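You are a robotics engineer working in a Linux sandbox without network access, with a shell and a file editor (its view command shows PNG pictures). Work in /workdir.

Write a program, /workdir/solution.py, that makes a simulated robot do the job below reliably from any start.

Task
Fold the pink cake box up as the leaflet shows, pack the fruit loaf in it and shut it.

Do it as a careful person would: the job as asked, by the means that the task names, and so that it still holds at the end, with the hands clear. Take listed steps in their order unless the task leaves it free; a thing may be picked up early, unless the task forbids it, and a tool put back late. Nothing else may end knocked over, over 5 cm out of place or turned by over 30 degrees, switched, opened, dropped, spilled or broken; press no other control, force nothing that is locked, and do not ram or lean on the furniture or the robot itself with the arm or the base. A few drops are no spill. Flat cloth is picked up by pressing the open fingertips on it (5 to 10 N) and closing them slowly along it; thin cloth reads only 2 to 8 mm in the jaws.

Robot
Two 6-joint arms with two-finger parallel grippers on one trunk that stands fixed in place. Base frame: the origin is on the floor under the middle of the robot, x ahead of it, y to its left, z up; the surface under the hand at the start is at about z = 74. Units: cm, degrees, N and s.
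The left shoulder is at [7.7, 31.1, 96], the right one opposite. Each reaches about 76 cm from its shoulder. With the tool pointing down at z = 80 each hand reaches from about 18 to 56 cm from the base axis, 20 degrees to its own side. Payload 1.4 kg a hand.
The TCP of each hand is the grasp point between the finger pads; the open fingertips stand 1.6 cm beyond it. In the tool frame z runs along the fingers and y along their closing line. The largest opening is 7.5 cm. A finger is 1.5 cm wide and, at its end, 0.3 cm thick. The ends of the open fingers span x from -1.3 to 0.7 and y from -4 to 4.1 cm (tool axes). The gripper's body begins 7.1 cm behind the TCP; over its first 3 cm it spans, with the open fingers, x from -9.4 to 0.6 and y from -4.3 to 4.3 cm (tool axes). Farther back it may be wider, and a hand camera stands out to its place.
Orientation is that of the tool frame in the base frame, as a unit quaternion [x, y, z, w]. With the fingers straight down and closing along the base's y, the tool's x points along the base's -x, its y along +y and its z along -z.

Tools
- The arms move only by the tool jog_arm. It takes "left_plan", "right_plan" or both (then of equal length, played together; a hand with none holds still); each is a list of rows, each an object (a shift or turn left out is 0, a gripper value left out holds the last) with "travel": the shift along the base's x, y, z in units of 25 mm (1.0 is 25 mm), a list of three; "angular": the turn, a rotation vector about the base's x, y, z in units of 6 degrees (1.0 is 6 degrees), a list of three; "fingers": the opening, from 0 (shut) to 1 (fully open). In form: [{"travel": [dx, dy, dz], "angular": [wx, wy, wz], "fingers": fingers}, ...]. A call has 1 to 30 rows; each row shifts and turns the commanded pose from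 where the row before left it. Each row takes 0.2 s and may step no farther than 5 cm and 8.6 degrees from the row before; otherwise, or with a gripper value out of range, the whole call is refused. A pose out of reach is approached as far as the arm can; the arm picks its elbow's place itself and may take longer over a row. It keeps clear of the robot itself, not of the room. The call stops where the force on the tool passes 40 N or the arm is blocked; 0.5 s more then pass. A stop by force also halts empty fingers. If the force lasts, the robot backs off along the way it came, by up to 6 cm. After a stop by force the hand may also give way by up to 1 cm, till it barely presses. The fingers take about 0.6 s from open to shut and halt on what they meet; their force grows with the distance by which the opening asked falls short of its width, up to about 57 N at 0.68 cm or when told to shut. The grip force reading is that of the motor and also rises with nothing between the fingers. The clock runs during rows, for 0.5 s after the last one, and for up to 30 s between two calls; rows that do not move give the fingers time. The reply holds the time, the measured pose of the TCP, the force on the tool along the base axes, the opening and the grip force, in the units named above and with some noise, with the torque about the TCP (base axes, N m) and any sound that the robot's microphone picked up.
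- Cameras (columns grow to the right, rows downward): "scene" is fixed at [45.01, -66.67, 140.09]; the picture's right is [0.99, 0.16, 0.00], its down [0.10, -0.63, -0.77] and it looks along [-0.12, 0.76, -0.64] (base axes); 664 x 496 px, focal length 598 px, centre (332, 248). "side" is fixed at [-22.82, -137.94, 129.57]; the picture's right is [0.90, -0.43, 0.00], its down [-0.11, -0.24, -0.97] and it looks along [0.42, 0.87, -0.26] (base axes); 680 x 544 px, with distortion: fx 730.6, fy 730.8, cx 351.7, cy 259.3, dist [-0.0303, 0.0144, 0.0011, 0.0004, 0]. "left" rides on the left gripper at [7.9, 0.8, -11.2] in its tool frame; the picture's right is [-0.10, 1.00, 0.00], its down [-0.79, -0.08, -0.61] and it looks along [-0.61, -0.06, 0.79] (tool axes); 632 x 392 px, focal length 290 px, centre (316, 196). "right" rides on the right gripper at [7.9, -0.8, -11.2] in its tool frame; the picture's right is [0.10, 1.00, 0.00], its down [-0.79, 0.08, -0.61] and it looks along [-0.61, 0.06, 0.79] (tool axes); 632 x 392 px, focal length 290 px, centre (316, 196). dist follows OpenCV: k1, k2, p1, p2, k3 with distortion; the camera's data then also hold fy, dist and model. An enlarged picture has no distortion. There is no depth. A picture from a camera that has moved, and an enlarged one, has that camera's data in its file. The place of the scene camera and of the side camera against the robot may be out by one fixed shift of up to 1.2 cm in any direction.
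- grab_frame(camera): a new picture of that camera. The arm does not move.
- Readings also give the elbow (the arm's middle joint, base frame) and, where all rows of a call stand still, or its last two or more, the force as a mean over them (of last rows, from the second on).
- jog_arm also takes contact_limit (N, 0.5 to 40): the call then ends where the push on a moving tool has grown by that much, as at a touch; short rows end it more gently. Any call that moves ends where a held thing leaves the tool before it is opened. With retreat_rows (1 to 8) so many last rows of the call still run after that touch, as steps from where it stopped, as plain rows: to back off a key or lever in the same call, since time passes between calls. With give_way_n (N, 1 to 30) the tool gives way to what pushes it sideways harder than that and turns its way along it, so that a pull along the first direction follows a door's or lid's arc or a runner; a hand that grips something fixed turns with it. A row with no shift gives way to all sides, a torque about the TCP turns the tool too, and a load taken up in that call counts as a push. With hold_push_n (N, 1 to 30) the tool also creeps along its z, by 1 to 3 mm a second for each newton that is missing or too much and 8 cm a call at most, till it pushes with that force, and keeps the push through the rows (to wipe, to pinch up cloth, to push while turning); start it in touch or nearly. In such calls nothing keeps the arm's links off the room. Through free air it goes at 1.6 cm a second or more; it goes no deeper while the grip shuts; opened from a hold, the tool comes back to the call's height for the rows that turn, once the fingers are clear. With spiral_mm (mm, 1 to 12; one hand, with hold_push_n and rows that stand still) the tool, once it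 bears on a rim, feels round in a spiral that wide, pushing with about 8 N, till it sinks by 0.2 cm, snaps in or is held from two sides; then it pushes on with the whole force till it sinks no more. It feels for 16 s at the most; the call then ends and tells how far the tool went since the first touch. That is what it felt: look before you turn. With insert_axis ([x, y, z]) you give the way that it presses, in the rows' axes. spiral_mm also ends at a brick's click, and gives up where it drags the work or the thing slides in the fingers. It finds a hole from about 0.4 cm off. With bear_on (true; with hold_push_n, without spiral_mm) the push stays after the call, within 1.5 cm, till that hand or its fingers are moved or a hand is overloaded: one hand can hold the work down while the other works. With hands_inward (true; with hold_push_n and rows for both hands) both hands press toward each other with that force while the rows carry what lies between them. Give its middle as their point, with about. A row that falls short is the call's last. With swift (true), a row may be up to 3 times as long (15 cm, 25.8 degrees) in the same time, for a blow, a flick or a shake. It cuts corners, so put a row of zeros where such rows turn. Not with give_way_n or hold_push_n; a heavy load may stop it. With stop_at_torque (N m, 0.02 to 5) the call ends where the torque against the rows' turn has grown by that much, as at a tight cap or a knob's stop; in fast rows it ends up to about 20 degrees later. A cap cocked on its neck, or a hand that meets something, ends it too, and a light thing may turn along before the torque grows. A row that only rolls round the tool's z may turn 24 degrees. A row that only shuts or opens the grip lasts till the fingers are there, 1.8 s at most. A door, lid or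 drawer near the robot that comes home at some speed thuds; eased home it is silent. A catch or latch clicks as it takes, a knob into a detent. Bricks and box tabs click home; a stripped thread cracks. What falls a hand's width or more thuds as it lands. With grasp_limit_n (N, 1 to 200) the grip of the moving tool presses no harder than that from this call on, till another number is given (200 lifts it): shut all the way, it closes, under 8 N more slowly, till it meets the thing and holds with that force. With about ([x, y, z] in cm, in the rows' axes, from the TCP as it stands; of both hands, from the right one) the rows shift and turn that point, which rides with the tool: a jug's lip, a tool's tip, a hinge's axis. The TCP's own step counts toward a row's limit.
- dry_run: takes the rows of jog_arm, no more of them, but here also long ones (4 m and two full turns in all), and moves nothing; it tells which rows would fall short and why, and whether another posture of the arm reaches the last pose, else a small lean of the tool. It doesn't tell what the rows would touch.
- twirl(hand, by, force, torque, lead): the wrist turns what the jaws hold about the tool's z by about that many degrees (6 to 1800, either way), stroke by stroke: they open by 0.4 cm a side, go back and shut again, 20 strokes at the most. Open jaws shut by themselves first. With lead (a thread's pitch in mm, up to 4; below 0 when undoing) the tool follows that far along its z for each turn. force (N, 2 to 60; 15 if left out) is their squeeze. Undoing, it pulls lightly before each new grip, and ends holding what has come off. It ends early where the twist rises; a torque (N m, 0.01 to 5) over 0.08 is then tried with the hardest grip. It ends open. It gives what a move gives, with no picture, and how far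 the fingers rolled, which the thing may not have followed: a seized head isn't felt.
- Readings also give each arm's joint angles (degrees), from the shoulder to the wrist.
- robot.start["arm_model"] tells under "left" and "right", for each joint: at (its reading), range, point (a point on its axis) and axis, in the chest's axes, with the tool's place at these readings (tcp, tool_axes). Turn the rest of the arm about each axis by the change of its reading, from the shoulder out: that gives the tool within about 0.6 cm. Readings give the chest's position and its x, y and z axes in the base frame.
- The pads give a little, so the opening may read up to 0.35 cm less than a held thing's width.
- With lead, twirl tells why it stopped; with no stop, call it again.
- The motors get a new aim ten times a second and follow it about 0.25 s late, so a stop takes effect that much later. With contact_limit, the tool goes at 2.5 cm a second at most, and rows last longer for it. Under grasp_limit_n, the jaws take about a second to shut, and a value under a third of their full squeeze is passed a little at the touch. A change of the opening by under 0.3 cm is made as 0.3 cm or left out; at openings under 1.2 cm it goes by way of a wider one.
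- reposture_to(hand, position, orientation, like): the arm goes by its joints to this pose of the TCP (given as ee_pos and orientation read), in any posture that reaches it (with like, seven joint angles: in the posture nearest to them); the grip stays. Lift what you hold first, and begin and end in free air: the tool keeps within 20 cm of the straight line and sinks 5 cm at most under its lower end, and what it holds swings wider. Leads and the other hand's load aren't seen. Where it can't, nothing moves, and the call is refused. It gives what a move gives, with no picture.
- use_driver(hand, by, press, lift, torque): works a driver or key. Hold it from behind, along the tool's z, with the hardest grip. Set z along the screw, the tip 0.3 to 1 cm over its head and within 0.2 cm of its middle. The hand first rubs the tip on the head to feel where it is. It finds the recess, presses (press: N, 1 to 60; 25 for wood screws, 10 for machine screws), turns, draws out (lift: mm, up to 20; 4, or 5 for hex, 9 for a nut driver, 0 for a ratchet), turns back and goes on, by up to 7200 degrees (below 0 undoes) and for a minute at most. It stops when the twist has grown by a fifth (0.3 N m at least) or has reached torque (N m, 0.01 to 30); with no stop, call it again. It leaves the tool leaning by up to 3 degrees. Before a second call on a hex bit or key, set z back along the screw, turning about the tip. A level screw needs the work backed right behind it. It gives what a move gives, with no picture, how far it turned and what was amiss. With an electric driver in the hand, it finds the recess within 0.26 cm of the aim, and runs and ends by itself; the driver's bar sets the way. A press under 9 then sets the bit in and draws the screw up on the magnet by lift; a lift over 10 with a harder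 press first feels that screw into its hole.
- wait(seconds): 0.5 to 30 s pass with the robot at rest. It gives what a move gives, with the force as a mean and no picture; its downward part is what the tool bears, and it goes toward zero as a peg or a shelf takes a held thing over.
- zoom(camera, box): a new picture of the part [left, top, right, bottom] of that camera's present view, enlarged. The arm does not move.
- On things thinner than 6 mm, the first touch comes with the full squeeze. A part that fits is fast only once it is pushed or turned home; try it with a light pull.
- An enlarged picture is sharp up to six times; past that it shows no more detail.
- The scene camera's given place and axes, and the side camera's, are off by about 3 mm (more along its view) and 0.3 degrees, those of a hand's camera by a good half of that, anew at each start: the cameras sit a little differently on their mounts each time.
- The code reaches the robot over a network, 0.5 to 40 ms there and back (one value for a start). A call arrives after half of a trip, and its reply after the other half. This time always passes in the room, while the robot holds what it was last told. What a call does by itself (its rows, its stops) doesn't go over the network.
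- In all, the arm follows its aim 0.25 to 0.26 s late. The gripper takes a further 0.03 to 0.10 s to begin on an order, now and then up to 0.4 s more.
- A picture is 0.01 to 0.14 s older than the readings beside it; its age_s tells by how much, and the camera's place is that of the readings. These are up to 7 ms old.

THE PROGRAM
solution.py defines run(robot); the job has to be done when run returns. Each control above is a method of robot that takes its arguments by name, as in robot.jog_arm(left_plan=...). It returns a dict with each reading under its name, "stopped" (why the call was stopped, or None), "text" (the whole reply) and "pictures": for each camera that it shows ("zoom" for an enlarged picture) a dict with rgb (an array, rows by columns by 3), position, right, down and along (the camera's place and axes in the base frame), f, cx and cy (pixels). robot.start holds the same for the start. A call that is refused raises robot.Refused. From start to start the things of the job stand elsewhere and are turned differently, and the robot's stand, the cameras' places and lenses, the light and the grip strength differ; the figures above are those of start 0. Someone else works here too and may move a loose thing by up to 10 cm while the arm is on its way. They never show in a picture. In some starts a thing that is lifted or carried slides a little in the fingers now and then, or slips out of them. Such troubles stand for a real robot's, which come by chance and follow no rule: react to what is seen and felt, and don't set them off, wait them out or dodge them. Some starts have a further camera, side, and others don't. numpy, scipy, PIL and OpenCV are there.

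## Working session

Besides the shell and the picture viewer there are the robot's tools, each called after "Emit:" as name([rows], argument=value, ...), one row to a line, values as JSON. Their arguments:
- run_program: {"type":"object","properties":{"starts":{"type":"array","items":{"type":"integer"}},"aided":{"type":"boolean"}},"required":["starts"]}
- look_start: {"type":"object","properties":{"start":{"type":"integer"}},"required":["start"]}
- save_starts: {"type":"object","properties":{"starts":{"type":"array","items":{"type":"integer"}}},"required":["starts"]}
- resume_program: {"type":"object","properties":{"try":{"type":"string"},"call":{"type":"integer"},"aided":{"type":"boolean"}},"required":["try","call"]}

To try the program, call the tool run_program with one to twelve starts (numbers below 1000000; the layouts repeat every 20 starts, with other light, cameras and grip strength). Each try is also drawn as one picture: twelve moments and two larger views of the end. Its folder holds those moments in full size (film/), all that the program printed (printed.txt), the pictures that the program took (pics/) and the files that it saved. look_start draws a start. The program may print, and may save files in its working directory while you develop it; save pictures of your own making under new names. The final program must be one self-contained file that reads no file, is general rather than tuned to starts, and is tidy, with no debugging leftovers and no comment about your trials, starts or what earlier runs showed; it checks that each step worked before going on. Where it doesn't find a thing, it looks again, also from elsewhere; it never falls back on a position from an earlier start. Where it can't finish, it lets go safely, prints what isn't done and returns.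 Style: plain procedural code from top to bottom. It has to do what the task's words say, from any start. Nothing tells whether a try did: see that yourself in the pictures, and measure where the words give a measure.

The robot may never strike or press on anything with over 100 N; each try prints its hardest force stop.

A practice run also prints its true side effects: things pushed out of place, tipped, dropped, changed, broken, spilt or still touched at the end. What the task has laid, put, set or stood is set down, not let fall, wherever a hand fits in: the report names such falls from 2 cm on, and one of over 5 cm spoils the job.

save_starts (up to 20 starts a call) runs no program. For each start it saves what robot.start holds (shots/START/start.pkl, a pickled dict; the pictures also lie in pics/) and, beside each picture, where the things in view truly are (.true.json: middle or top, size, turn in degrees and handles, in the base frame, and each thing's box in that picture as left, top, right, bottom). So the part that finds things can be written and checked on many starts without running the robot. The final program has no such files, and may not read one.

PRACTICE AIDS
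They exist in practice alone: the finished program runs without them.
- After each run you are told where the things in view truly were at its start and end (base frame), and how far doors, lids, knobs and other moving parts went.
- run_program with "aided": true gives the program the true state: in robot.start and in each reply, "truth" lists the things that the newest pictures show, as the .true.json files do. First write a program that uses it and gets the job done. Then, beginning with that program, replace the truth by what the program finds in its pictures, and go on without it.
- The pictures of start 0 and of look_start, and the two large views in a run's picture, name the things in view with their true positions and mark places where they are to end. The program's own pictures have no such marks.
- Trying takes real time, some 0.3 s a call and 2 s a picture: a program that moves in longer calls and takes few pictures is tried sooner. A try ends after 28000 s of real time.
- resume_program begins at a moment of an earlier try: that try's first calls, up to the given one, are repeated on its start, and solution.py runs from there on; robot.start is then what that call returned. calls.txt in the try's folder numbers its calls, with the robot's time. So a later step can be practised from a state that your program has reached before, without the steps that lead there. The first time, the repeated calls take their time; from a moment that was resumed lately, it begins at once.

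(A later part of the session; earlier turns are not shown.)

Emit:
run_program(starts=[100,101,102,103,104,105,106,107,108,109], aided=false)

```text
start 100: the program ran to its end; ended at 764 s after 458 calls; force stops 0; side effects: none; picture: runs/100_start100/film.png
truly, at the start (base frame, cm): pink cake box middle [44.7, 6.9, 74.1], turned -161.0 degrees; fruit loaf middle [41.9, -23.2, 75.5], turned -143.0 degrees; pink cake box inside top [44.7, 6.8, 74.3], turned -161.0 degrees; pink cake box right front ear middle [32.4, 10.9, 74.1], turned to -0.0 degrees (shut 90.0, open 0.0); pink cake box right side middle [34.9, 3.6, 74.1], turned to -0.0 degrees (shut 90.0, open 0.0); pink cake box front wall middle [42.1, 14.3, 74.1], turned to -0.0 degrees (shut 90.0, open 0.0); pink cake box wall top middle [41.2, 17.1, 74.1], turned to -0.0 degrees (shut 90.0, open 0.0); pink cake box right lid wing middle [41.2, -10.5, 74.1], turned to 0.0 degrees (shut 90.0, open 0.0); pink cake box inner wall middle [40.2, 19.9, 74.1], turned to 0.0 degrees (shut 90.0, open 0.0); pink cake box right back ear middle [37.5, -3.8, 74.1], turned to 0.0 degrees (shut 90.0, open 0.0); pink cake box lid flap middle [51.8, -13.8, 74.1], turned to -0.0 degrees (shut 90.0, open 0.0); pink cake box lid middle [49.6, -7.4, 74.1], turned to -0.0 degrees (shut 90.0, open 0.0); pink cake box back wall middle [47.2, -0.5, 74.1], turned to -0.0 degrees (shut 90.0, open 0.0); pink cake box left front ear middle [51.9, 17.6, 74.1], turned to -0.0 degrees (shut 90.0, open 0.0); pink cake box left side middle [54.4, 10.3, 74.1], turned to -0.0 degrees (shut 90.0, open 0.0); pink cake box left back ear middle [56.9, 2.9, 74.1], turned to 0.0 degrees (shut 90.0, open 0.0)
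truly, at the end (base frame, cm): pink cake box middle [33.6, -2.0, 74.1], turned -4.0 degrees; fruit loaf middle [34.3, -2.0, 75.8], turned 176.0 degrees; pink cake box front wall middle [33.2, -7.1, 76.8], turned to 89.5 degrees (shut 90.0, open 0.0); pink cake box wall top middle [33.3, -6.8, 79.4], turned to 91.2 degrees (shut 90.0, open 0.0); pink cake box inner wall middle [33.3, -6.4, 76.8], turned to 88.0 degrees (shut 90.0, open 0.0); pink cake box lid flap middle [33.3, -6.0, 77.0], turned to 86.1 degrees (shut 90.0, open 0.0); pink cake box left side middle [25.9, -1.5, 76.8], turned to 89.8 degrees (shut 90.0, open 0.0); pink cake box lid middle [33.6, -1.3, 79.3], turned to 93.7 degrees (shut 90.0, open 0.0); pink cake box left lid wing middle [26.4, -1.0, 77.5], turned to 89.7 degrees (shut 90.0, open 0.0); pink cake box right side middle [41.2, -2.5, 76.8], turned to 89.8 degrees (shut 90.0, open 0.0); pink cake box left back ear middle [29.1, 3.2, 76.8], turned to 89.6 degrees (shut 90.0, open 0.0); pink cake box right lid wing middle [40.7, -1.9, 77.5], turned to 91.7 degrees (shut 90.0, open 0.0); pink cake box back wall middle [33.9, 3.3, 76.8], turned to 87.7 degrees (shut 90.0, open 0.0); pink cake box right back ear middle [38.6, 2.6, 76.8], turned to 89.5 degrees (shut 90.0, open 0.0)
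truly, parts that move: pink cake box right front ear turns from 90 (shut) to 0 (open) degrees: -0 at the start, -25.5 to 149.4 on the way, 89.6 at the end; pink cake box right side turns from 90 (shut) to 0 (open) degrees: -0 at the start, -0 to 145.4 on the way, 89.8 at the end; pink cake box front wall turns from 90 (shut) to 0 (open) degrees: -0 at the start, -1.2 to 90.7 on the way, 89.5 at the end; pink cake box wall top turns from 90 (shut) to 0 (open) degrees: -0 at the start, -0.1 to 97.6 on the way, 91.2 at the end; pink cake box right lid wing turns from 90 (shut) to 0 (open) degrees: 0 at the start, 0 to 157.1 on the way, 91.7 at the end; pink cake box inner wall turns from 90 (shut) to 0 (open) degrees: 0 at the start, 0 to 108.6 on the way, 88 at the end; pink cake box right back ear turns from 90 (shut) to 0 (open) degrees: 0 at the start, -25.4 to 148 on the way, 89.5 at the end; pink cake box lid flap turns from 90 (shut) to 0 (open) degrees: -0 at the start, -19.1 to 113 on the way, 86.1 at the end
The box is folded, packed and shut.

start 101: the program ran to its end; ended at 752 s after 441 calls; force stops 0; side effects: none; picture: runs/100_start101/film.png
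truly, at the start (base frame, cm): pink cake box middle [25.1, 16.9, 74.1], turned -28.0 degrees; fruit loaf middle [30.1, -7.5, 75.5], turned -37.0 degrees; pink cake box inside top [25.1, 17.0, 74.3], turned -28.0 degrees; pink cake box back wall middle [28.8, 23.8, 74.1], turned to -0.0 degrees (shut 90.0, open 0.0); pink cake box lid middle [32.2, 30.2, 74.1], turned to -0.0 degrees (shut 90.0, open 0.0); pink cake box right front ear middle [30.5, 5.2, 74.1], turned to -0.0 degrees (shut 90.0, open 0.0); pink cake box right back ear middle [37.8, 18.9, 74.1], turned to 0.0 degrees (shut 90.0, open 0.0); pink cake box right lid wing middle [40.2, 26.2, 74.1], turned to 0.0 degrees (shut 90.0, open 0.0); pink cake box inner wall middle [18.6, 4.7, 74.1], turned to 0.0 degrees (shut 90.0, open 0.0); pink cake box wall top middle [20.0, 7.3, 74.1], turned to -0.0 degrees (shut 90.0, open 0.0); pink cake box left lid wing middle [24.4, 34.7, 74.1], turned to 0.0 degrees (shut 90.0, open 0.0); pink cake box left back ear middle [19.6, 28.6, 74.1], turned to 0.0 degrees (shut 90.0, open 0.0); pink cake box lid flap middle [35.4, 36.2, 74.1], turned to -0.0 degrees (shut 90.0, open 0.0); pink cake box right side middle [34.2, 12.0, 74.1], turned to -0.0 degrees (shut 90.0, open 0.0); pink cake box front wall middle [21.4, 10.0, 74.1], turned to -0.0 degrees (shut 90.0, open 0.0); pink cake box left side middle [16.0, 21.8, 74.1], turned to -0.0 degrees (shut 90.0, open 0.0)
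truly, at the end (base frame, cm): pink cake box middle [32.5, -2.2, 74.1], turned -4.0 degrees; pink cake box wall top middle [32.2, -7.0, 79.4], turned to 92.2 degrees (shut 90.0, open 0.0); pink cake box front wall middle [32.2, -7.4, 76.8], turned to 89.5 degrees (shut 90.0, open 0.0); pink cake box inner wall middle [32.2, -6.7, 76.8], turned to 87.0 degrees (shut 90.0, open 0.0); pink cake box lid flap middle [32.3, -6.2, 77.1], turned to 86.4 degrees (shut 90.0, open 0.0); pink cake box left side middle [24.9, -1.7, 76.8], turned to 89.9 degrees (shut 90.0, open 0.0); pink cake box lid middle [32.6, -1.5, 79.4], turned to 93.3 degrees (shut 90.0, open 0.0); pink cake box left lid wing middle [25.4, -1.3, 77.6], turned to 91.0 degrees (shut 90.0, open 0.0); pink cake box right side middle [40.2, -2.7, 76.8], turned to 89.9 degrees (shut 90.0, open 0.0); pink cake box right lid wing middle [39.7, -2.1, 77.6], turned to 91.8 degrees (shut 90.0, open 0.0); pink cake box left back ear middle [28.1, 2.9, 76.8], turned to 89.5 degrees (shut 90.0, open 0.0); pink cake box back wall middle [32.9, 3.1, 76.8], turned to 87.7 degrees (shut 90.0, open 0.0); pink cake box right back ear middle [37.5, 2.3, 76.8], turned to 89.5 degrees (shut 90.0, open 0.0)
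truly, parts that move: pink cake box back wall turns from 90 (shut) to 0 (open) degrees: -0 at the start, -0.3 to 90.5 on the way, 87.7 at the end; pink cake box lid turns from 90 (shut) to 0 (open) degrees: -0 at the start, -3.7 to 93.9 on the way, 93.3 at the end; pink cake box right front ear turns from 90 (shut) to 0 (open) degrees: -0 at the start, -28.1 to 145.7 on the way, 89.6 at the end; pink cake box right back ear turns from 90 (shut) to 0 (open) degrees: 0 at the start, -28 to 152.2 on the way, 89.5 at the end; pink cake box right lid wing turns from 90 (shut) to 0 (open) degrees: 0 at the start, 0 to 157.1 on the way, 91.8 at the end; pink cake box inner wall turns from 90 (shut) to 0 (open) degrees: 0 at the start, 0 to 107.5 on the way, 87 at the end; pink cake box wall top turns from 90 (shut) to 0 (open) degrees: -0 at the start, -0 to 97.6 on the way, 92.2 at the end; pink cake box left lid wing turns from 90 (shut) to 0 (open) degrees: 0 at the start, 0 to 155.5 on the way, 91 at the end
The box is folded, packed and shut.

start 102: the program ran to its end; ended at 92 s after 84 calls; force stops 0; side effects: none; picture: runs/100_start102/film.png
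truly, at the start (base frame, cm): pink cake box middle [42.2, 16.2, 74.1], turned -52.0 degrees; fruit loaf middle [34.4, -3.3, 75.5], turned -133.0 degrees; pink cake box inside top [42.4, 16.3, 74.3], turned -52.0 degrees; pink cake box left side middle [35.9, 24.3, 74.1], turned to -0.0 degrees (shut 90.0, open 0.0); pink cake box left back ear middle [42.0, 29.1, 74.1], turned to 0.0 degrees (shut 90.0, open 0.0); pink cake box left front ear middle [29.8, 19.5, 74.1], turned to -0.0 degrees (shut 90.0, open 0.0); pink cake box inner wall middle [31.4, 7.7, 74.1], turned to -0.0 degrees (shut 90.0, open 0.0); pink cake box wall top middle [33.7, 9.5, 74.1], turned to -0.0 degrees (shut 90.0, open 0.0); pink cake box left lid wing middle [48.8, 32.7, 74.1], turned to 0.0 degrees (shut 90.0, open 0.0); pink cake box right front ear middle [42.5, 3.3, 74.1], turned to -0.0 degrees (shut 90.0, open 0.0); pink cake box front wall middle [36.1, 11.4, 74.1], turned to -0.0 degrees (shut 90.0, open 0.0); pink cake box back wall middle [48.4, 21.0, 74.1], turned to -0.0 degrees (shut 90.0, open 0.0); pink cake box lid middle [54.1, 25.5, 74.1], turned to -0.0 degrees (shut 90.0, open 0.0); pink cake box right side middle [48.6, 8.1, 74.1], turned to -0.0 degrees (shut 90.0, open 0.0); pink cake box lid flap middle [59.5, 29.7, 74.1], turned to -0.0 degrees (shut 90.0, open 0.0); pink cake box right back ear middle [54.7, 12.9, 74.1], turned to 0.0 degrees (shut 90.0, open 0.0)
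truly, at the end (base frame, cm): pink cake box middle [40.0, 8.0, 74.2], turned -51.0 degrees; fruit loaf middle [49.9, -25.0, 75.5], turned 180.0 degrees; pink cake box inside top [40.1, 8.1, 74.3], turned -51.0 degrees; pink cake box inner wall middle [29.4, -0.7, 74.2], turned to 0.0 degrees (shut 90.0, open 0.0); pink cake box left side middle [33.5, 16.0, 74.2], turned to 0.1 degrees (shut 90.0, open 0.0); pink cake box wall top middle [31.6, 1.1, 74.2], turned to 0.0 degrees (shut 90.0, open 0.0); pink cake box left back ear middle [39.5, 20.9, 74.2], turned to 0.1 degrees (shut 90.0, open 0.0); pink cake box right front ear middle [40.5, -4.9, 74.2], turned to 0.2 degrees (shut 90.0, open 0.0); pink cake box front wall middle [33.9, 3.0, 74.1], turned to 0.1 degrees (shut 90.0, open 0.0); pink cake box left front ear middle [27.5, 11.1, 74.2], turned to 0.2 degrees (shut 90.0, open 0.0); pink cake box left lid wing middle [46.2, 24.7, 74.2], turned to 0.0 degrees (shut 90.0, open 0.0); pink cake box right side middle [46.5, 0.0, 74.2], turned to 0.1 degrees (shut 90.0, open 0.0); pink cake box back wall middle [46.1, 12.9, 74.2], turned to -0.1 degrees (shut 90.0, open 0.0); pink cake box lid middle [51.7, 17.6, 74.2], turned to 0.1 degrees (shut 90.0, open 0.0); pink cake box right back ear middle [52.5, 4.9, 74.2], turned to 0.1 degrees (shut 90.0, open 0.0); pink cake box lid flap middle [57.0, 21.9, 74.2], turned to 0.0 degrees (shut 90.0, open 0.0)
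truly, parts that move: pink cake box left side turns from 90 (shut) to 0 (open) degrees: -0 at the start, -0 to 0.1 on the way, 0.1 at the end; pink cake box left back ear turns from 90 (shut) to 0 (open) degrees: 0 at the start, 0 to 0.1 on the way, 0.1 at the end; pink cake box left front ear turns from 90 (shut) to 0 (open) degrees: -0 at the start, -0 to 0.2 on the way, 0.2 at the end; pink cake box inner wall turns from 90 (shut) to 0 (open) degrees: -0 at the start, -0 to -0 on the way, 0 at the end; pink cake box wall top turns from 90 (shut) to 0 (open) degrees: -0 at the start, -0 to -0 on the way, 0 at the end; pink cake box left lid wing turns from 90 (shut) to 0 (open) degrees: 0 at the start, 0 to 0 on the way, 0 at the end; pink cake box right front ear turns from 90 (shut) to 0 (open) degrees: -0 at the start, -0 to 0.2 on the way, 0.2 at the end; pink cake box front wall turns from 90 (shut) to 0 (open) degrees: -0 at the start, -0 to 0.1 on the way, 0.1 at the end
Could not place the blank: the right hand does not reach [47.1 -2.2 77.6]. Not done: place the blank, fold the right side up, fold the left side up, turn the right front ear in, turn the left front ear in, fold and lock the front wall, turn the left back ear in, turn the right back ear in, fold the back wall up, fold the left wing in, fold the right wing in, fold the flap in, pack the loaf, shut the lid.

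start 103: the program ran to its end; ended at 707 s after 417 calls; force stops 0; side effects: none; picture: runs/100_start103/film.png
truly, at the start (base frame, cm): pink cake box middle [32.2, 19.6, 74.1], turned -97.0 degrees; fruit loaf middle [32.7, -8.4, 75.5], turned 124.0 degrees; pink cake box inside top [32.3, 19.6, 74.3], turned -97.0 degrees; pink cake box right side middle [31.0, 9.3, 74.1], turned to -0.0 degrees (shut 90.0, open 0.0); pink cake box right front ear middle [23.3, 10.2, 74.1], turned to -0.0 degrees (shut 90.0, open 0.0); pink cake box left front ear middle [25.6, 30.7, 74.1], turned to -0.0 degrees (shut 90.0, open 0.0); pink cake box left side middle [33.3, 29.8, 74.1], turned to -0.0 degrees (shut 90.0, open 0.0); pink cake box right back ear middle [38.7, 8.5, 74.1], turned to 0.0 degrees (shut 90.0, open 0.0); pink cake box front wall middle [24.4, 20.5, 74.1], turned to -0.0 degrees (shut 90.0, open 0.0); pink cake box wall top middle [21.4, 20.8, 74.1], turned to -0.0 degrees (shut 90.0, open 0.0); pink cake box left back ear middle [41.0, 28.9, 74.1], turned to 0.0 degrees (shut 90.0, open 0.0); pink cake box inner wall middle [18.5, 21.2, 74.1], turned to -0.0 degrees (shut 90.0, open 0.0); pink cake box back wall middle [39.9, 18.7, 74.1], turned to -0.0 degrees (shut 90.0, open 0.0); pink cake box right lid wing middle [46.4, 8.9, 74.1], turned to 0.0 degrees (shut 90.0, open 0.0); pink cake box left lid wing middle [48.4, 26.8, 74.1], turned to 0.0 degrees (shut 90.0, open 0.0); pink cake box lid middle [47.2, 17.9, 74.1], turned to -0.0 degrees (shut 90.0, open 0.0)
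truly, at the end (base frame, cm): pink cake box middle [32.9, -2.1, 74.1], turned -5.0 degrees; pink cake box front wall middle [32.5, -7.3, 76.8], turned to 89.5 degrees (shut 90.0, open 0.0); pink cake box wall top middle [32.5, -6.9, 79.5], turned to 89.2 degrees (shut 90.0, open 0.0); pink cake box inner wall middle [32.5, -6.5, 76.8], turned to 90.0 degrees (shut 90.0, open 0.0); pink cake box lid flap middle [32.6, -6.1, 77.1], turned to 86.2 degrees (shut 90.0, open 0.0); pink cake box left side middle [25.3, -1.4, 76.8], turned to 89.8 degrees (shut 90.0, open 0.0); pink cake box left lid wing middle [25.8, -0.9, 77.5], turned to 90.0 degrees (shut 90.0, open 0.0); pink cake box lid middle [33.0, -1.4, 79.3], turned to 93.5 degrees (shut 90.0, open 0.0); pink cake box left back ear middle [28.6, 3.1, 76.8], turned to 89.9 degrees (shut 90.0, open 0.0); pink cake box right side middle [40.5, -2.8, 76.8], turned to 89.8 degrees (shut 90.0, open 0.0); pink cake box right lid wing middle [40.1, -2.2, 77.5], turned to 91.5 degrees (shut 90.0, open 0.0); pink cake box back wall middle [33.4, 3.2, 76.8], turned to 87.7 degrees (shut 90.0, open 0.0); pink cake box right back ear middle [38.1, 2.3, 76.8], turned to 89.7 degrees (shut 90.0, open 0.0)
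truly, parts that move: pink cake box right side turns from 90 (shut) to 0 (open) degrees: -0 at the start, -0 to 146.6 on the way, 89.8 at the end; pink cake box right front ear turns from 90 (shut) to 0 (open) degrees: -0 at the start, -27.9 to 149.1 on the way, 89.6 at the end; pink cake box left front ear turns from 90 (shut) to 0 (open) degrees: -0 at the start, -22.3 to 148.3 on the way, 89.6 at the end; pink cake box left side turns from 90 (shut) to 0 (open) degrees: -0 at the start, -0 to 144.2 on the way, 89.8 at the end; pink cake box right back ear turns from 90 (shut) to 0 (open) degrees: 0 at the start, -27.9 to 153.3 on the way, 89.7 at the end; pink cake box front wall turns from 90 (shut) to 0 (open) degrees: -0 at the start, -1.2 to 90.6 on the way, 89.5 at the end; pink cake box wall top turns from 90 (shut) to 0 (open) degrees: -0 at the start, -0 to 98 on the way, 89.2 at the end; pink cake box left back ear turns from 90 (shut) to 0 (open) degrees: 0 at the start, -22.3 to 157.6 on the way, 89.9 at the end
The box is folded, packed and shut.

start 104: the program ran to its end; ended at 754 s after 441 calls; force stops 0; side effects: none; picture: runs/100_start104/film.png
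truly, at the start (base frame, cm): pink cake box middle [46.2, 22.1, 74.1], turned 177.0 degrees; fruit loaf middle [47.2, -13.1, 75.5], turned -115.0 degrees; pink cake box inside top [46.2, 21.9, 74.3], turned 177.0 degrees; pink cake box right front ear middle [36.4, 30.4, 74.1], turned to -0.0 degrees (shut 90.0, open 0.0); pink cake box right side middle [35.9, 22.7, 74.1], turned to -0.0 degrees (shut 90.0, open 0.0); pink cake box right lid wing middle [36.3, 7.3, 74.1], turned to 0.0 degrees (shut 90.0, open 0.0); pink cake box right back ear middle [35.5, 14.9, 74.1], turned to 0.0 degrees (shut 90.0, open 0.0); pink cake box lid flap middle [44.9, 0.1, 74.1], turned to -0.0 degrees (shut 90.0, open 0.0); pink cake box front wall middle [46.7, 29.9, 74.1], turned to -0.0 degrees (shut 90.0, open 0.0); pink cake box wall top middle [46.9, 32.9, 74.1], turned to -0.0 degrees (shut 90.0, open 0.0); pink cake box lid middle [45.3, 7.0, 74.1], turned to -0.0 degrees (shut 90.0, open 0.0); pink cake box inner wall middle [47.0, 35.8, 74.1], turned to 0.0 degrees (shut 90.0, open 0.0); pink cake box back wall middle [45.7, 14.3, 74.1], turned to -0.0 degrees (shut 90.0, open 0.0); pink cake box left lid wing middle [54.3, 6.2, 74.1], turned to 0.0 degrees (shut 90.0, open 0.0); pink cake box left front ear middle [57.0, 29.2, 74.1], turned to -0.0 degrees (shut 90.0, open 0.0); pink cake box left side middle [56.5, 21.5, 74.1], turned to -0.0 degrees (shut 90.0, open 0.0)
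truly, at the end (base frame, cm): pink cake box middle [33.3, -1.3, 74.1], turned -2.0 degrees; fruit loaf middle [33.2, -1.6, 75.8], turned 178.0 degrees; pink cake box front wall middle [33.1, -6.5, 76.8], turned to 89.5 degrees (shut 90.0, open 0.0); pink cake box wall top middle [33.1, -6.2, 79.5], turned to 86.4 degrees (shut 90.0, open 0.0); pink cake box inner wall middle [33.2, -5.8, 76.9], turned to 92.8 degrees (shut 90.0, open 0.0); pink cake box lid flap middle [33.2, -5.3, 77.1], turned to 86.3 degrees (shut 90.0, open 0.0); pink cake box left side middle [25.7, -1.0, 76.8], turned to 89.7 degrees (shut 90.0, open 0.0); pink cake box lid middle [33.4, -0.6, 79.4], turned to 93.5 degrees (shut 90.0, open 0.0); pink cake box left lid wing middle [26.2, -0.5, 77.6], turned to 90.2 degrees (shut 90.0, open 0.0); pink cake box left back ear middle [28.8, 3.7, 76.8], turned to 89.5 degrees (shut 90.0, open 0.0); pink cake box right side middle [41.0, -1.6, 76.8], turned to 89.7 degrees (shut 90.0, open 0.0); pink cake box right lid wing middle [40.5, -1.1, 77.6], turned to 90.3 degrees (shut 90.0, open 0.0); pink cake box back wall middle [33.6, 3.9, 76.8], turned to 87.7 degrees (shut 90.0, open 0.0); pink cake box right back ear middle [38.3, 3.3, 76.8], turned to 89.5 degrees (shut 90.0, open 0.0)
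truly, parts that move: pink cake box right front ear turns from 90 (shut) to 0 (open) degrees: -0 at the start, -23.3 to 145.2 on the way, 89.6 at the end; pink cake box right side turns from 90 (shut) to 0 (open) degrees: -0 at the start, -0 to 144.6 on the way, 89.7 at the end; pink cake box right lid wing turns from 90 (shut) to 0 (open) degrees: 0 at the start, 0 to 155.7 on the way, 90.3 at the end; pink cake box right back ear turns from 90 (shut) to 0 (open) degrees: 0 at the start, -23.3 to 152.6 on the way, 89.5 at the end; pink cake box lid flap turns from 90 (shut) to 0 (open) degrees: -0 at the start, -16.6 to 111.8 on the way, 86.3 at the end; pink cake box front wall turns from 90 (shut) to 0 (open) degrees: -0 at the start, -0.8 to 91.3 on the way, 89.5 at the end; pink cake box wall top turns from 90 (shut) to 0 (open) degrees: -0 at the start, -0.1 to 98.1 on the way, 86.4 at the end; pink cake box lid turns from 90 (shut) to 0 (open) degrees: -0 at the start, -1.9 to 93.6 on the way, 93.5 at the end
The box is folded, packed and shut.

start 105: the program ran to its end; ended at 733 s after 439 calls; force stops 0; side effects: none; picture: runs/100_start105/film.png
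truly, at the start (base frame, cm): pink cake box middle [46.1, 16.9, 74.1], turned -83.0 degrees; fruit loaf middle [52.4, -9.2, 75.5], turned -76.0 degrees; pink cake box inside top [46.2, 16.9, 74.3], turned -83.0 degrees; pink cake box left front ear middle [37.2, 26.2, 74.1], turned to -0.0 degrees (shut 90.0, open 0.0); pink cake box inner wall middle [32.4, 15.3, 74.1], turned to 0.0 degrees (shut 90.0, open 0.0); pink cake box wall top middle [35.3, 15.7, 74.1], turned to -0.0 degrees (shut 90.0, open 0.0); pink cake box front wall middle [38.3, 16.0, 74.1], turned to -0.0 degrees (shut 90.0, open 0.0); pink cake box left side middle [44.9, 27.2, 74.1], turned to -0.0 degrees (shut 90.0, open 0.0); pink cake box right front ear middle [39.6, 5.8, 74.1], turned to -0.0 degrees (shut 90.0, open 0.0); pink cake box left back ear middle [52.6, 28.1, 74.1], turned to 0.0 degrees (shut 90.0, open 0.0); pink cake box right side middle [47.3, 6.7, 74.1], turned to -0.0 degrees (shut 90.0, open 0.0); pink cake box back wall middle [53.8, 17.8, 74.1], turned to -0.0 degrees (shut 90.0, open 0.0); pink cake box right back ear middle [55.0, 7.6, 74.1], turned to 0.0 degrees (shut 90.0, open 0.0); pink cake box left lid wing middle [60.3, 27.7, 74.1], turned to 0.0 degrees (shut 90.0, open 0.0); pink cake box lid middle [61.1, 18.7, 74.1], turned to -0.0 degrees (shut 90.0, open 0.0); pink cake box right lid wing middle [62.4, 9.8, 74.1], turned to 0.0 degrees (shut 90.0, open 0.0)
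truly, at the end (base frame, cm): pink cake box middle [32.0, -1.9, 74.1], turned -4.0 degrees; fruit loaf middle [32.1, -1.8, 75.8], turned 176.0 degrees; pink cake box wall top middle [31.6, -6.7, 79.5], turned to 86.9 degrees (shut 90.0, open 0.0); pink cake box front wall middle [31.6, -7.1, 76.8], turned to 89.5 degrees (shut 90.0, open 0.0); pink cake box inner wall middle [31.7, -6.4, 76.9], turned to 92.3 degrees (shut 90.0, open 0.0); pink cake box lid flap middle [31.7, -5.9, 77.1], turned to 86.3 degrees (shut 90.0, open 0.0); pink cake box left side middle [24.3, -1.4, 76.8], turned to 89.7 degrees (shut 90.0, open 0.0); pink cake box lid middle [32.0, -1.2, 79.4], turned to 93.4 degrees (shut 90.0, open 0.0); pink cake box left lid wing middle [24.9, -0.9, 77.6], turned to 91.0 degrees (shut 90.0, open 0.0); pink cake box right side middle [39.6, -2.4, 76.8], turned to 89.7 degrees (shut 90.0, open 0.0); pink cake box left back ear middle [27.6, 3.3, 76.8], turned to 89.8 degrees (shut 90.0, open 0.0); pink cake box right lid wing middle [39.1, -1.9, 77.6], turned to 91.7 degrees (shut 90.0, open 0.0); pink cake box back wall middle [32.3, 3.4, 76.8], turned to 87.7 degrees (shut 90.0, open 0.0); pink cake box right back ear middle [37.0, 2.6, 76.8], turned to 89.7 degrees (shut 90.0, open 0.0)
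truly, parts that move: pink cake box left front ear turns from 90 (shut) to 0 (open) degrees: -0 at the start, -24.3 to 148.1 on the way, 89.6 at the end; pink cake box inner wall turns from 90 (shut) to 0 (open) degrees: 0 at the start, 0 to 99.6 on the way, 92.3 at the end; pink cake box wall top turns from 90 (shut) to 0 (open) degrees: -0 at the start, -0 to 97.5 on the way, 86.9 at the end; pink cake box front wall turns from 90 (shut) to 0 (open) degrees: -0 at the start, -0.6 to 90.6 on the way, 89.5 at the end; pink cake box left side turns from 90 (shut) to 0 (open) degrees: -0 at the start, -0 to 145 on the way, 89.7 at the end; pink cake box right front ear turns from 90 (shut) to 0 (open) degrees: -0 at the start, -27.9 to 147.9 on the way, 89.6 at the end; pink cake box left back ear turns from 90 (shut) to 0 (open) degrees: 0 at the start, -24.3 to 154.2 on the way, 89.8 at the end; pink cake box right side turns from 90 (shut) to 0 (open) degrees: -0 at the start, -0 to 146.8 on the way, 89.7 at the end
The box is folded, packed and shut.

start 106: the program ran to its end; ended at 716 s after 431 calls; force stops 0; side effects: none; picture: runs/100_start106/film.png
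truly, at the start (base frame, cm): pink cake box middle [38.0, 15.2, 74.1], turned -89.0 degrees; fruit loaf middle [38.8, -6.2, 75.5], turned -116.0 degrees; pink cake box inside top [38.2, 15.2, 74.3], turned -89.0 degrees; pink cake box left front ear middle [30.0, 25.3, 74.1], turned to -0.0 degrees (shut 90.0, open 0.0); pink cake box left side middle [37.7, 25.5, 74.1], turned to -0.0 degrees (shut 90.0, open 0.0); pink cake box front wall middle [30.2, 15.0, 74.1], turned to -0.0 degrees (shut 90.0, open 0.0); pink cake box wall top middle [27.2, 14.9, 74.1], turned to -0.0 degrees (shut 90.0, open 0.0); pink cake box inner wall middle [24.2, 14.8, 74.1], turned to -0.0 degrees (shut 90.0, open 0.0); pink cake box left back ear middle [45.5, 25.7, 74.1], turned to 0.0 degrees (shut 90.0, open 0.0); pink cake box back wall middle [45.8, 15.4, 74.1], turned to -0.0 degrees (shut 90.0, open 0.0); pink cake box right front ear middle [30.5, 4.7, 74.1], turned to -0.0 degrees (shut 90.0, open 0.0); pink cake box right side middle [38.2, 4.9, 74.1], turned to -0.0 degrees (shut 90.0, open 0.0); pink cake box left lid wing middle [53.1, 24.6, 74.1], turned to 0.0 degrees (shut 90.0, open 0.0); pink cake box lid middle [53.1, 15.6, 74.1], turned to -0.0 degrees (shut 90.0, open 0.0); pink cake box right back ear middle [46.0, 5.1, 74.1], turned to 0.0 degrees (shut 90.0, open 0.0); pink cake box right lid wing middle [53.6, 6.6, 74.1], turned to 0.0 degrees (shut 90.0, open 0.0)
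truly, at the end (base frame, cm): pink cake box middle [32.7, -3.2, 74.1], turned -3.0 degrees; pink cake box wall top middle [32.5, -8.0, 79.5], turned to 85.0 degrees (shut 90.0, open 0.0); pink cake box front wall middle [32.5, -8.3, 76.8], turned to 89.5 degrees (shut 90.0, open 0.0); pink cake box lid flap middle [32.5, -7.2, 77.7], turned to 89.6 degrees (shut 90.0, open 0.0); pink cake box inner wall middle [32.5, -7.6, 76.9], turned to 94.2 degrees (shut 90.0, open 0.0); pink cake box left back ear middle [28.2, 1.9, 76.8], turned to 89.5 degrees (shut 90.0, open 0.0); pink cake box lid middle [32.8, -2.4, 79.7], turned to 89.8 degrees (shut 90.0, open 0.0); pink cake box back wall middle [33.0, 2.1, 76.8], turned to 87.4 degrees (shut 90.0, open 0.0); pink cake box left lid wing middle [25.6, -2.4, 77.9], turned to 91.3 degrees (shut 90.0, open 0.0); pink cake box right lid wing middle [39.9, -3.1, 77.9], turned to 92.0 degrees (shut 90.0, open 0.0); pink cake box right side middle [40.4, -3.5, 76.8], turned to 89.9 degrees (shut 90.0, open 0.0); pink cake box left side middle [25.1, -2.8, 76.8], turned to 89.8 degrees (shut 90.0, open 0.0)
truly, parts that move: pink cake box left front ear turns from 90 (shut) to 0 (open) degrees: -0 at the start, -27.9 to 143.5 on the way, 89.6 at the end; pink cake box left side turns from 90 (shut) to 0 (open) degrees: -0 at the start, -0 to 146.5 on the way, 89.8 at the end; pink cake box front wall turns from 90 (shut) to 0 (open) degrees: -0 at the start, -0.9 to 90.6 on the way, 89.5 at the end; pink cake box wall top turns from 90 (shut) to 0 (open) degrees: -0 at the start, -0 to 97.3 on the way, 85 at the end; pink cake box inner wall turns from 90 (shut) to 0 (open) degrees: -0 at the start, -0 to 105 on the way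, 94.2 at the end; pink cake box left back ear turns from 90 (shut) to 0 (open) degrees: 0 at the start, -27.9 to 156.7 on the way, 89.5 at the end; pink cake box back wall turns from 90 (shut) to 0 (open) degrees: -0 at the start, -0.4 to 90.5 on the way, 87.4 at the end; pink cake box right front ear turns from 90 (shut) to 0 (open) degrees: -0 at the start, -27.6 to 149.7 on the way, 89.6 at the end
The box is folded, packed and shut.

start 107: the program ran to its end; ended at 689 s after 401 calls; force stops 0; side effects: none; picture: runs/100_start107/film.png
truly, at the start (base frame, cm): pink cake box middle [41.9, 6.2, 74.1], turned -88.0 degrees; fruit loaf middle [43.1, -11.9, 75.5], turned 178.0 degrees; pink cake box inside top [42.0, 6.2, 74.3], turned -88.0 degrees; pink cake box left front ear middle [33.7, 16.1, 74.1], turned to -0.0 degrees (shut 90.0, open 0.0); pink cake box left side middle [41.4, 16.5, 74.1], turned to -0.0 degrees (shut 90.0, open 0.0); pink cake box front wall middle [34.0, 5.8, 74.1], turned to -0.0 degrees (shut 90.0, open 0.0); pink cake box wall top middle [31.1, 5.7, 74.1], turned to -0.0 degrees (shut 90.0, open 0.0); pink cake box left back ear middle [49.2, 16.8, 74.1], turned to 0.0 degrees (shut 90.0, open 0.0); pink cake box inner wall middle [28.1, 5.6, 74.1], turned to 0.0 degrees (shut 90.0, open 0.0); pink cake box back wall middle [49.7, 6.5, 74.1], turned to -0.0 degrees (shut 90.0, open 0.0); pink cake box right front ear middle [34.6, -4.5, 74.1], turned to -0.0 degrees (shut 90.0, open 0.0); pink cake box left lid wing middle [56.8, 15.8, 74.1], turned to 0.0 degrees (shut 90.0, open 0.0); pink cake box right side middle [42.3, -4.1, 74.1], turned to -0.0 degrees (shut 90.0, open 0.0); pink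 cake box lid middle [57.0, 6.8, 74.1], turned to -0.0 degrees (shut 90.0, open 0.0); pink cake box right back ear middle [50.1, -3.8, 74.1], turned to 0.0 degrees (shut 90.0, open 0.0); pink cake box right lid wing middle [57.6, -2.2, 74.1], turned to 0.0 degrees (shut 90.0, open 0.0)
truly, at the end (base frame, cm): pink cake box middle [32.2, -0.7, 74.1], turned -3.0 degrees; fruit loaf middle [31.8, -0.8, 75.8], turned 177.0 degrees; pink cake box front wall middle [32.0, -5.9, 76.8], turned to 89.5 degrees (shut 90.0, open 0.0); pink cake box wall top middle [32.0, -5.6, 79.4], turned to 92.0 degrees (shut 90.0, open 0.0); pink cake box inner wall middle [32.0, -5.2, 76.8], turned to 87.2 degrees (shut 90.0, open 0.0); pink cake box lid flap middle [32.0, -4.7, 77.0], turned to 86.0 degrees (shut 90.0, open 0.0); pink cake box left side middle [24.6, -0.3, 76.8], turned to 89.9 degrees (shut 90.0, open 0.0); pink cake box lid middle [32.3, 0.0, 79.3], turned to 93.8 degrees (shut 90.0, open 0.0); pink cake box left lid wing middle [25.1, 0.2, 77.5], turned to 89.9 degrees (shut 90.0, open 0.0); pink cake box left back ear middle [27.8, 4.4, 76.8], turned to 89.5 degrees (shut 90.0, open 0.0); pink cake box right side middle [39.9, -1.1, 76.8], turned to 89.9 degrees (shut 90.0, open 0.0); pink cake box right lid wing middle [39.4, -0.6, 77.5], turned to 92.0 degrees (shut 90.0, open 0.0); pink cake box back wall middle [32.5, 4.5, 76.8], turned to 87.7 degrees (shut 90.0, open 0.0); pink cake box right back ear middle [37.2, 3.9, 76.8], turned to 89.5 degrees (shut 90.0, open 0.0)
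truly, parts that move: pink cake box left front ear turns from 90 (shut) to 0 (open) degrees: -0 at the start, -25.1 to 147.8 on the way, 89.6 at the end; pink cake box left side turns from 90 (shut) to 0 (open) degrees: -0 at the start, -0 to 145.3 on the way, 89.9 at the end; pink cake box front wall turns from 90 (shut) to 0 (open) degrees: -0 at the start, -0.7 to 90.9 on the way, 89.5 at the end; pink cake box wall top turns from 90 (shut) to 0 (open) degrees: -0 at the start, -0 to 97.6 on the way, 92 at the end; pink cake box left back ear turns from 90 (shut) to 0 (open) degrees: 0 at the start, -25.1 to 152.6 on the way, 89.5 at the end; pink cake box inner wall turns from 90 (shut) to 0 (open) degrees: 0 at the start, 0 to 109.6 on the way, 87.2 at the end; pink cake box back wall turns from 90 (shut) to 0 (open) degrees: -0 at the start, -0.4 to 90.5 on the way, 87.7 at the end; pink cake box right front ear turns from 90 (shut) to 0 (open) degrees: -0 at the start, -21 to 148.5 on the way, 89.6 at the end
The box is folded, packed and shut.

start 108: the program ran to its end; ended at 761 s after 460 calls; force stops 0; side effects: none; picture: runs/100_start108/film.png
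truly, at the start (base frame, cm): pink cake box middle [31.9, 8.3, 74.1], turned -175.0 degrees; fruit loaf middle [30.1, -27.4, 75.5], turned 171.0 degrees; pink cake box inside top [31.9, 8.1, 74.3], turned -175.0 degrees; pink cake box front wall middle [31.2, 16.1, 74.1], turned to -0.0 degrees (shut 90.0, open 0.0); pink cake box back wall middle [32.6, 0.5, 74.1], turned to -0.0 degrees (shut 90.0, open 0.0); pink cake box right side middle [21.6, 7.3, 74.1], turned to -0.0 degrees (shut 90.0, open 0.0); pink cake box wall top middle [30.9, 19.0, 74.1], turned to -0.0 degrees (shut 90.0, open 0.0); pink cake box left side middle [42.2, 9.2, 74.1], turned to -0.0 degrees (shut 90.0, open 0.0); pink cake box right front ear middle [20.9, 15.0, 74.1], turned to -0.0 degrees (shut 90.0, open 0.0); pink cake box right back ear middle [22.4, -0.4, 74.1], turned to 0.0 degrees (shut 90.0, open 0.0); pink cake box inner wall middle [30.6, 22.0, 74.1], turned to 0.0 degrees (shut 90.0, open 0.0); pink cake box lid flap middle [33.9, -13.6, 74.1], turned to -0.0 degrees (shut 90.0, open 0.0); pink cake box left front ear middle [41.4, 16.9, 74.1], turned to -0.0 degrees (shut 90.0, open 0.0); pink cake box lid middle [33.3, -6.8, 74.1], turned to -0.0 degrees (shut 90.0, open 0.0); pink cake box left back ear middle [42.9, 1.5, 74.1], turned to 0.0 degrees (shut 90.0, open 0.0); pink cake box right lid wing middle [24.4, -7.9, 74.1], turned to 0.0 degrees (shut 90.0, open 0.0)
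truly, at the end (base frame, cm): pink cake box middle [33.1, -1.6, 74.1], turned -3.0 degrees; fruit loaf middle [32.8, -1.7, 75.8], turned 177.0 degrees; pink cake box inside top [33.1, -1.4, 74.3], turned -3.0 degrees; pink cake box front wall middle [32.8, -6.8, 76.8], turned to 89.5 degrees (shut 90.0, open 0.0); pink cake box wall top middle [32.9, -6.5, 79.5], turned to 88.2 degrees (shut 90.0, open 0.0); pink cake box inner wall middle [32.9, -6.1, 76.9], turned to 91.0 degrees (shut 90.0, open 0.0); pink cake box lid flap middle [32.9, -5.6, 77.1], turned to 86.5 degrees (shut 90.0, open 0.0); pink cake box left side middle [25.4, -1.3, 76.8], turned to 89.7 degrees (shut 90.0, open 0.0); pink cake box lid middle [33.1, -0.9, 79.4], turned to 93.3 degrees (shut 90.0, open 0.0); pink cake box left lid wing middle [25.9, -0.8, 77.6], turned to 90.7 degrees (shut 90.0, open 0.0); pink cake box left back ear middle [28.6, 3.4, 76.8], turned to 89.6 degrees (shut 90.0, open 0.0); pink cake box right side middle [40.7, -2.0, 76.8], turned to 89.7 degrees (shut 90.0, open 0.0); pink cake box right lid wing middle [40.2, -1.4, 77.6], turned to 92.0 degrees (shut 90.0, open 0.0); pink cake box back wall middle [33.3, 3.6, 76.8], turned to 87.7 degrees (shut 90.0, open 0.0); pink cake box right back ear middle [38.0, 3.0, 76.8], turned to 89.5 degrees (shut 90.0, open 0.0)
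truly, parts that move: pink cake box front wall turns from 90 (shut) to 0 (open) degrees: -0 at the start, -0 to 90.6 on the way, 89.5 at the end; pink cake box back wall turns from 90 (shut) to 0 (open) degrees: -0 at the start, -0.4 to 90.5 on the way, 87.7 at the end; pink cake box right side turns from 90 (shut) to 0 (open) degrees: -0 at the start, -0 to 146.4 on the way, 89.7 at the end; pink cake box wall top turns from 90 (shut) to 0 (open) degrees: -0 at the start, -0.1 to 97.6 on the way, 88.2 at the end; pink cake box left side turns from 90 (shut) to 0 (open) degrees: -0 at the start, -0 to 145.9 on the way, 89.7 at the end; pink cake box right front ear turns from 90 (shut) to 0 (open) degrees: -0 at the start, -27.9 to 145.5 on the way, 89.6 at the end; pink cake box right back ear turns from 90 (shut) to 0 (open) degrees: 0 at the start, -27.9 to 150.7 on the way, 89.5 at the end; pink cake box inner wall turns from 90 (shut) to 0 (open) degrees: 0 at the start, 0 to 103.4 on the way, 91 at the end
The box is folded, packed and shut.

start 109: the program ran to its end; ended at 756 s after 446 calls; force stops 0; side effects: none; picture: runs/100_start109/film.png
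truly, at the start (base frame, cm): pink cake box middle [38.6, 9.2, 74.1], turned 171.0 degrees; fruit loaf middle [41.7, -29.3, 75.5], turned -64.0 degrees; pink cake box inside top [38.5, 9.1, 74.3], turned 171.0 degrees; pink cake box right side middle [28.4, 10.8, 74.1], turned to -0.0 degrees (shut 90.0, open 0.0); pink cake box right back ear middle [27.2, 3.1, 74.1], turned to 0.0 degrees (shut 90.0, open 0.0); pink cake box back wall middle [37.4, 1.5, 74.1], turned to -0.0 degrees (shut 90.0, open 0.0); pink cake box right front ear middle [29.5, 18.5, 74.1], turned to -0.0 degrees (shut 90.0, open 0.0); pink cake box front wall middle [39.7, 17.0, 74.1], turned to -0.0 degrees (shut 90.0, open 0.0); pink cake box lid flap middle [35.2, -12.5, 74.1], turned to -0.0 degrees (shut 90.0, open 0.0); pink cake box right lid wing middle [27.3, -4.6, 74.1], turned to 0.0 degrees (shut 90.0, open 0.0); pink cake box wall top middle [40.2, 19.9, 74.1], turned to -0.0 degrees (shut 90.0, open 0.0); pink cake box lid middle [36.3, -5.7, 74.1], turned to -0.0 degrees (shut 90.0, open 0.0); pink cake box left side middle [48.8, 7.7, 74.1], turned to -0.0 degrees (shut 90.0, open 0.0); pink cake box inner wall middle [40.6, 22.8, 74.1], turned to 0.0 degrees (shut 90.0, open 0.0); pink cake box left back ear middle [47.6, 0.0, 74.1], turned to 0.0 degrees (shut 90.0, open 0.0); pink cake box left front ear middle [49.9, 15.3, 74.1], turned to -0.0 degrees (shut 90.0, open 0.0)
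truly, at the end (base frame, cm): pink cake box middle [34.2, -2.2, 74.1], turned -4.0 degrees; fruit loaf middle [34.2, -2.3, 75.8], turned -3.0 degrees; pink cake box front wall middle [33.8, -7.3, 76.8], turned to 89.5 degrees (shut 90.0, open 0.0); pink cake box wall top middle [33.9, -7.0, 79.5], turned to 87.0 degrees (shut 90.0, open 0.0); pink cake box inner wall middle [33.9, -6.6, 76.9], turned to 92.2 degrees (shut 90.0, open 0.0); pink cake box lid flap middle [33.9, -6.2, 77.1], turned to 86.4 degrees (shut 90.0, open 0.0); pink cake box left side middle [26.5, -1.7, 76.8], turned to 89.7 degrees (shut 90.0, open 0.0); pink cake box left lid wing middle [27.0, -1.2, 77.6], turned to 90.5 degrees (shut 90.0, open 0.0); pink cake box lid middle [34.2, -1.5, 79.4], turned to 93.3 degrees (shut 90.0, open 0.0); pink cake box left back ear middle [29.7, 3.0, 76.8], turned to 89.7 degrees (shut 90.0, open 0.0); pink cake box right side middle [41.8, -2.6, 76.8], turned to 89.7 degrees (shut 90.0, open 0.0); pink cake box right lid wing middle [41.3, -2.1, 77.6], turned to 91.7 degrees (shut 90.0, open 0.0); pink cake box back wall middle [34.5, 3.1, 76.8], turned to 87.7 degrees (shut 90.0, open 0.0)
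truly, parts that move: pink cake box right side turns from 90 (shut) to 0 (open) degrees: -0 at the start, -0 to 144.3 on the way, 89.7 at the end; pink cake box right back ear turns from 90 (shut) to 0 (open) degrees: 0 at the start, -22.2 to 154.8 on the way, 89.5 at the end; pink cake box back wall turns from 90 (shut) to 0 (open) degrees: -0 at the start, -0.8 to 90.5 on the way, 87.7 at the end; pink cake box right front ear turns from 90 (shut) to 0 (open) degrees: -0 at the start, -22.3 to 149.6 on the way, 89.6 at the end; pink cake box front wall turns from 90 (shut) to 0 (open) degrees: -0 at the start, -0 to 91.5 on the way, 89.5 at the end; pink cake box lid flap turns from 90 (shut) to 0 (open) degrees: -0 at the start, -18.6 to 114.8 on the way, 86.4 at the end; pink cake box right lid wing turns from 90 (shut) to 0 (open) degrees: 0 at the start, 0 to 157.4 on the way, 91.7 at the end; pink cake box wall top turns from 90 (shut) to 0 (open) degrees: -0 at the start, -0.1 to 98.2 on the way, 87 at the end
The box is folded, packed and shut.
```

```bash
cd /workdir && md5sum solution.py && wc -l solution.py src/*.py && sed -n '/^def drag/,/^def slide_held/p' src/task.py
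```

```text
faf98e8d119fb4cdfa35d50068f25ecf  solution.py
  1605 solution.py
   130 src/dev.py
   177 src/est.py
   144 src/find.py
    91 src/kin.py
    96 src/model.py
   243 src/move.py
   109 src/see.py
   745 src/task.py
  3340 total
def drag(tracks, force=11.0):
    """Presses shut fingertips on the card and draws it along: {hand: points on the table}."""
    paths = {h: [over(*p, CARD, 155 if h == 'left' else 180) for p in t] for h, t in tracks.items()}
    travel({h: raised(p[0], 1.7) for h, p in paths.items()}, 9, width={h: 0 for h in tracks})
    move({h: [p[0], p[0]] for h, p in paths.items()}, 3, push={h: [0 * DOWN, force * DOWN] for h in tracks})
    pushes = {}
    for h, t in tracks.items():
        d = np.diff(t, axis=0)
        pull = np.c_[0.56 * d / np.maximum(np.linalg.norm(d, axis=1), 0.05)[:, None], -np.ones(len(d))] * force
        pushes[h] = np.vstack([pull[0], pull])
    move(paths, 7, push=pushes)
    move({h: [p[-1], p[-1], raised(p[-1], 4)] for h, p in paths.items()}, 8,
         push={h: [force / 2 * DOWN, 0 * DOWN, 0 * DOWN] for h in tracks})


def place_blank():
    """Drags the flat blank to where both hands can work on it, turning it where it is clear of the things around."""
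    middle = np.array([0, 3.0, 0])
    for drags in range(12):
        if is_at(FOR_SIDES, 1 + 0.1 * drags):
            return
        centre, here, yaw = S['x'][:2].copy(), apply(box(), middle)[:2], S['x'][2]
        spin = wrap(FOR_SIDES[2] - yaw)
        there = apply(box_frame(*FOR_SIDES), middle)[:2] if abs(spin) < 35 else np.array([38.0, 2] if spin > 0 else [37.0, -1])
        if np.linalg.norm(centre - [38, 1]) > 8:
            hand = 'left' if centre[1] > 0 else 'right'
            start, spin = centre + [np.clip(31 - centre[0], 0, 6), 0], 0.0
            shift = np.array([min(38 - centre[0], 41 - start[0]), np.clip(centre[1], -3, 2) - centre[1]])
            there = here + shift
            travel({other(hand): aside(other(hand))})
            drag({hand: np.linspace(start, start + shift / 0.9, 5)})
        else:
            spin = np.clip(spin, -50, 50)
            lead, steps = np.radians(spin / 0.8), np.linspace(0, 1, 7)[:, None]
            spokes = (centre - here) @ [1, 1j] + 2.5 + np.array([10.5j, -10.5j]) * np.exp(-0.5j * lead)
            drag({h: here + steps * (there - here) / 0.85 + (spoke * np.exp(1j * lead * steps)).view(float)
                  for h, spoke in zip(HANDS, spokes)})
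        S['x'][:3] = *(there - turn([0, 0, 1], yaw + spin)[:2, :2] @ middle[:2]), yaw + spin
        find_box()
    raise Failed('the blank does not come to the working place')


def slide_held(hand, *stops):
```

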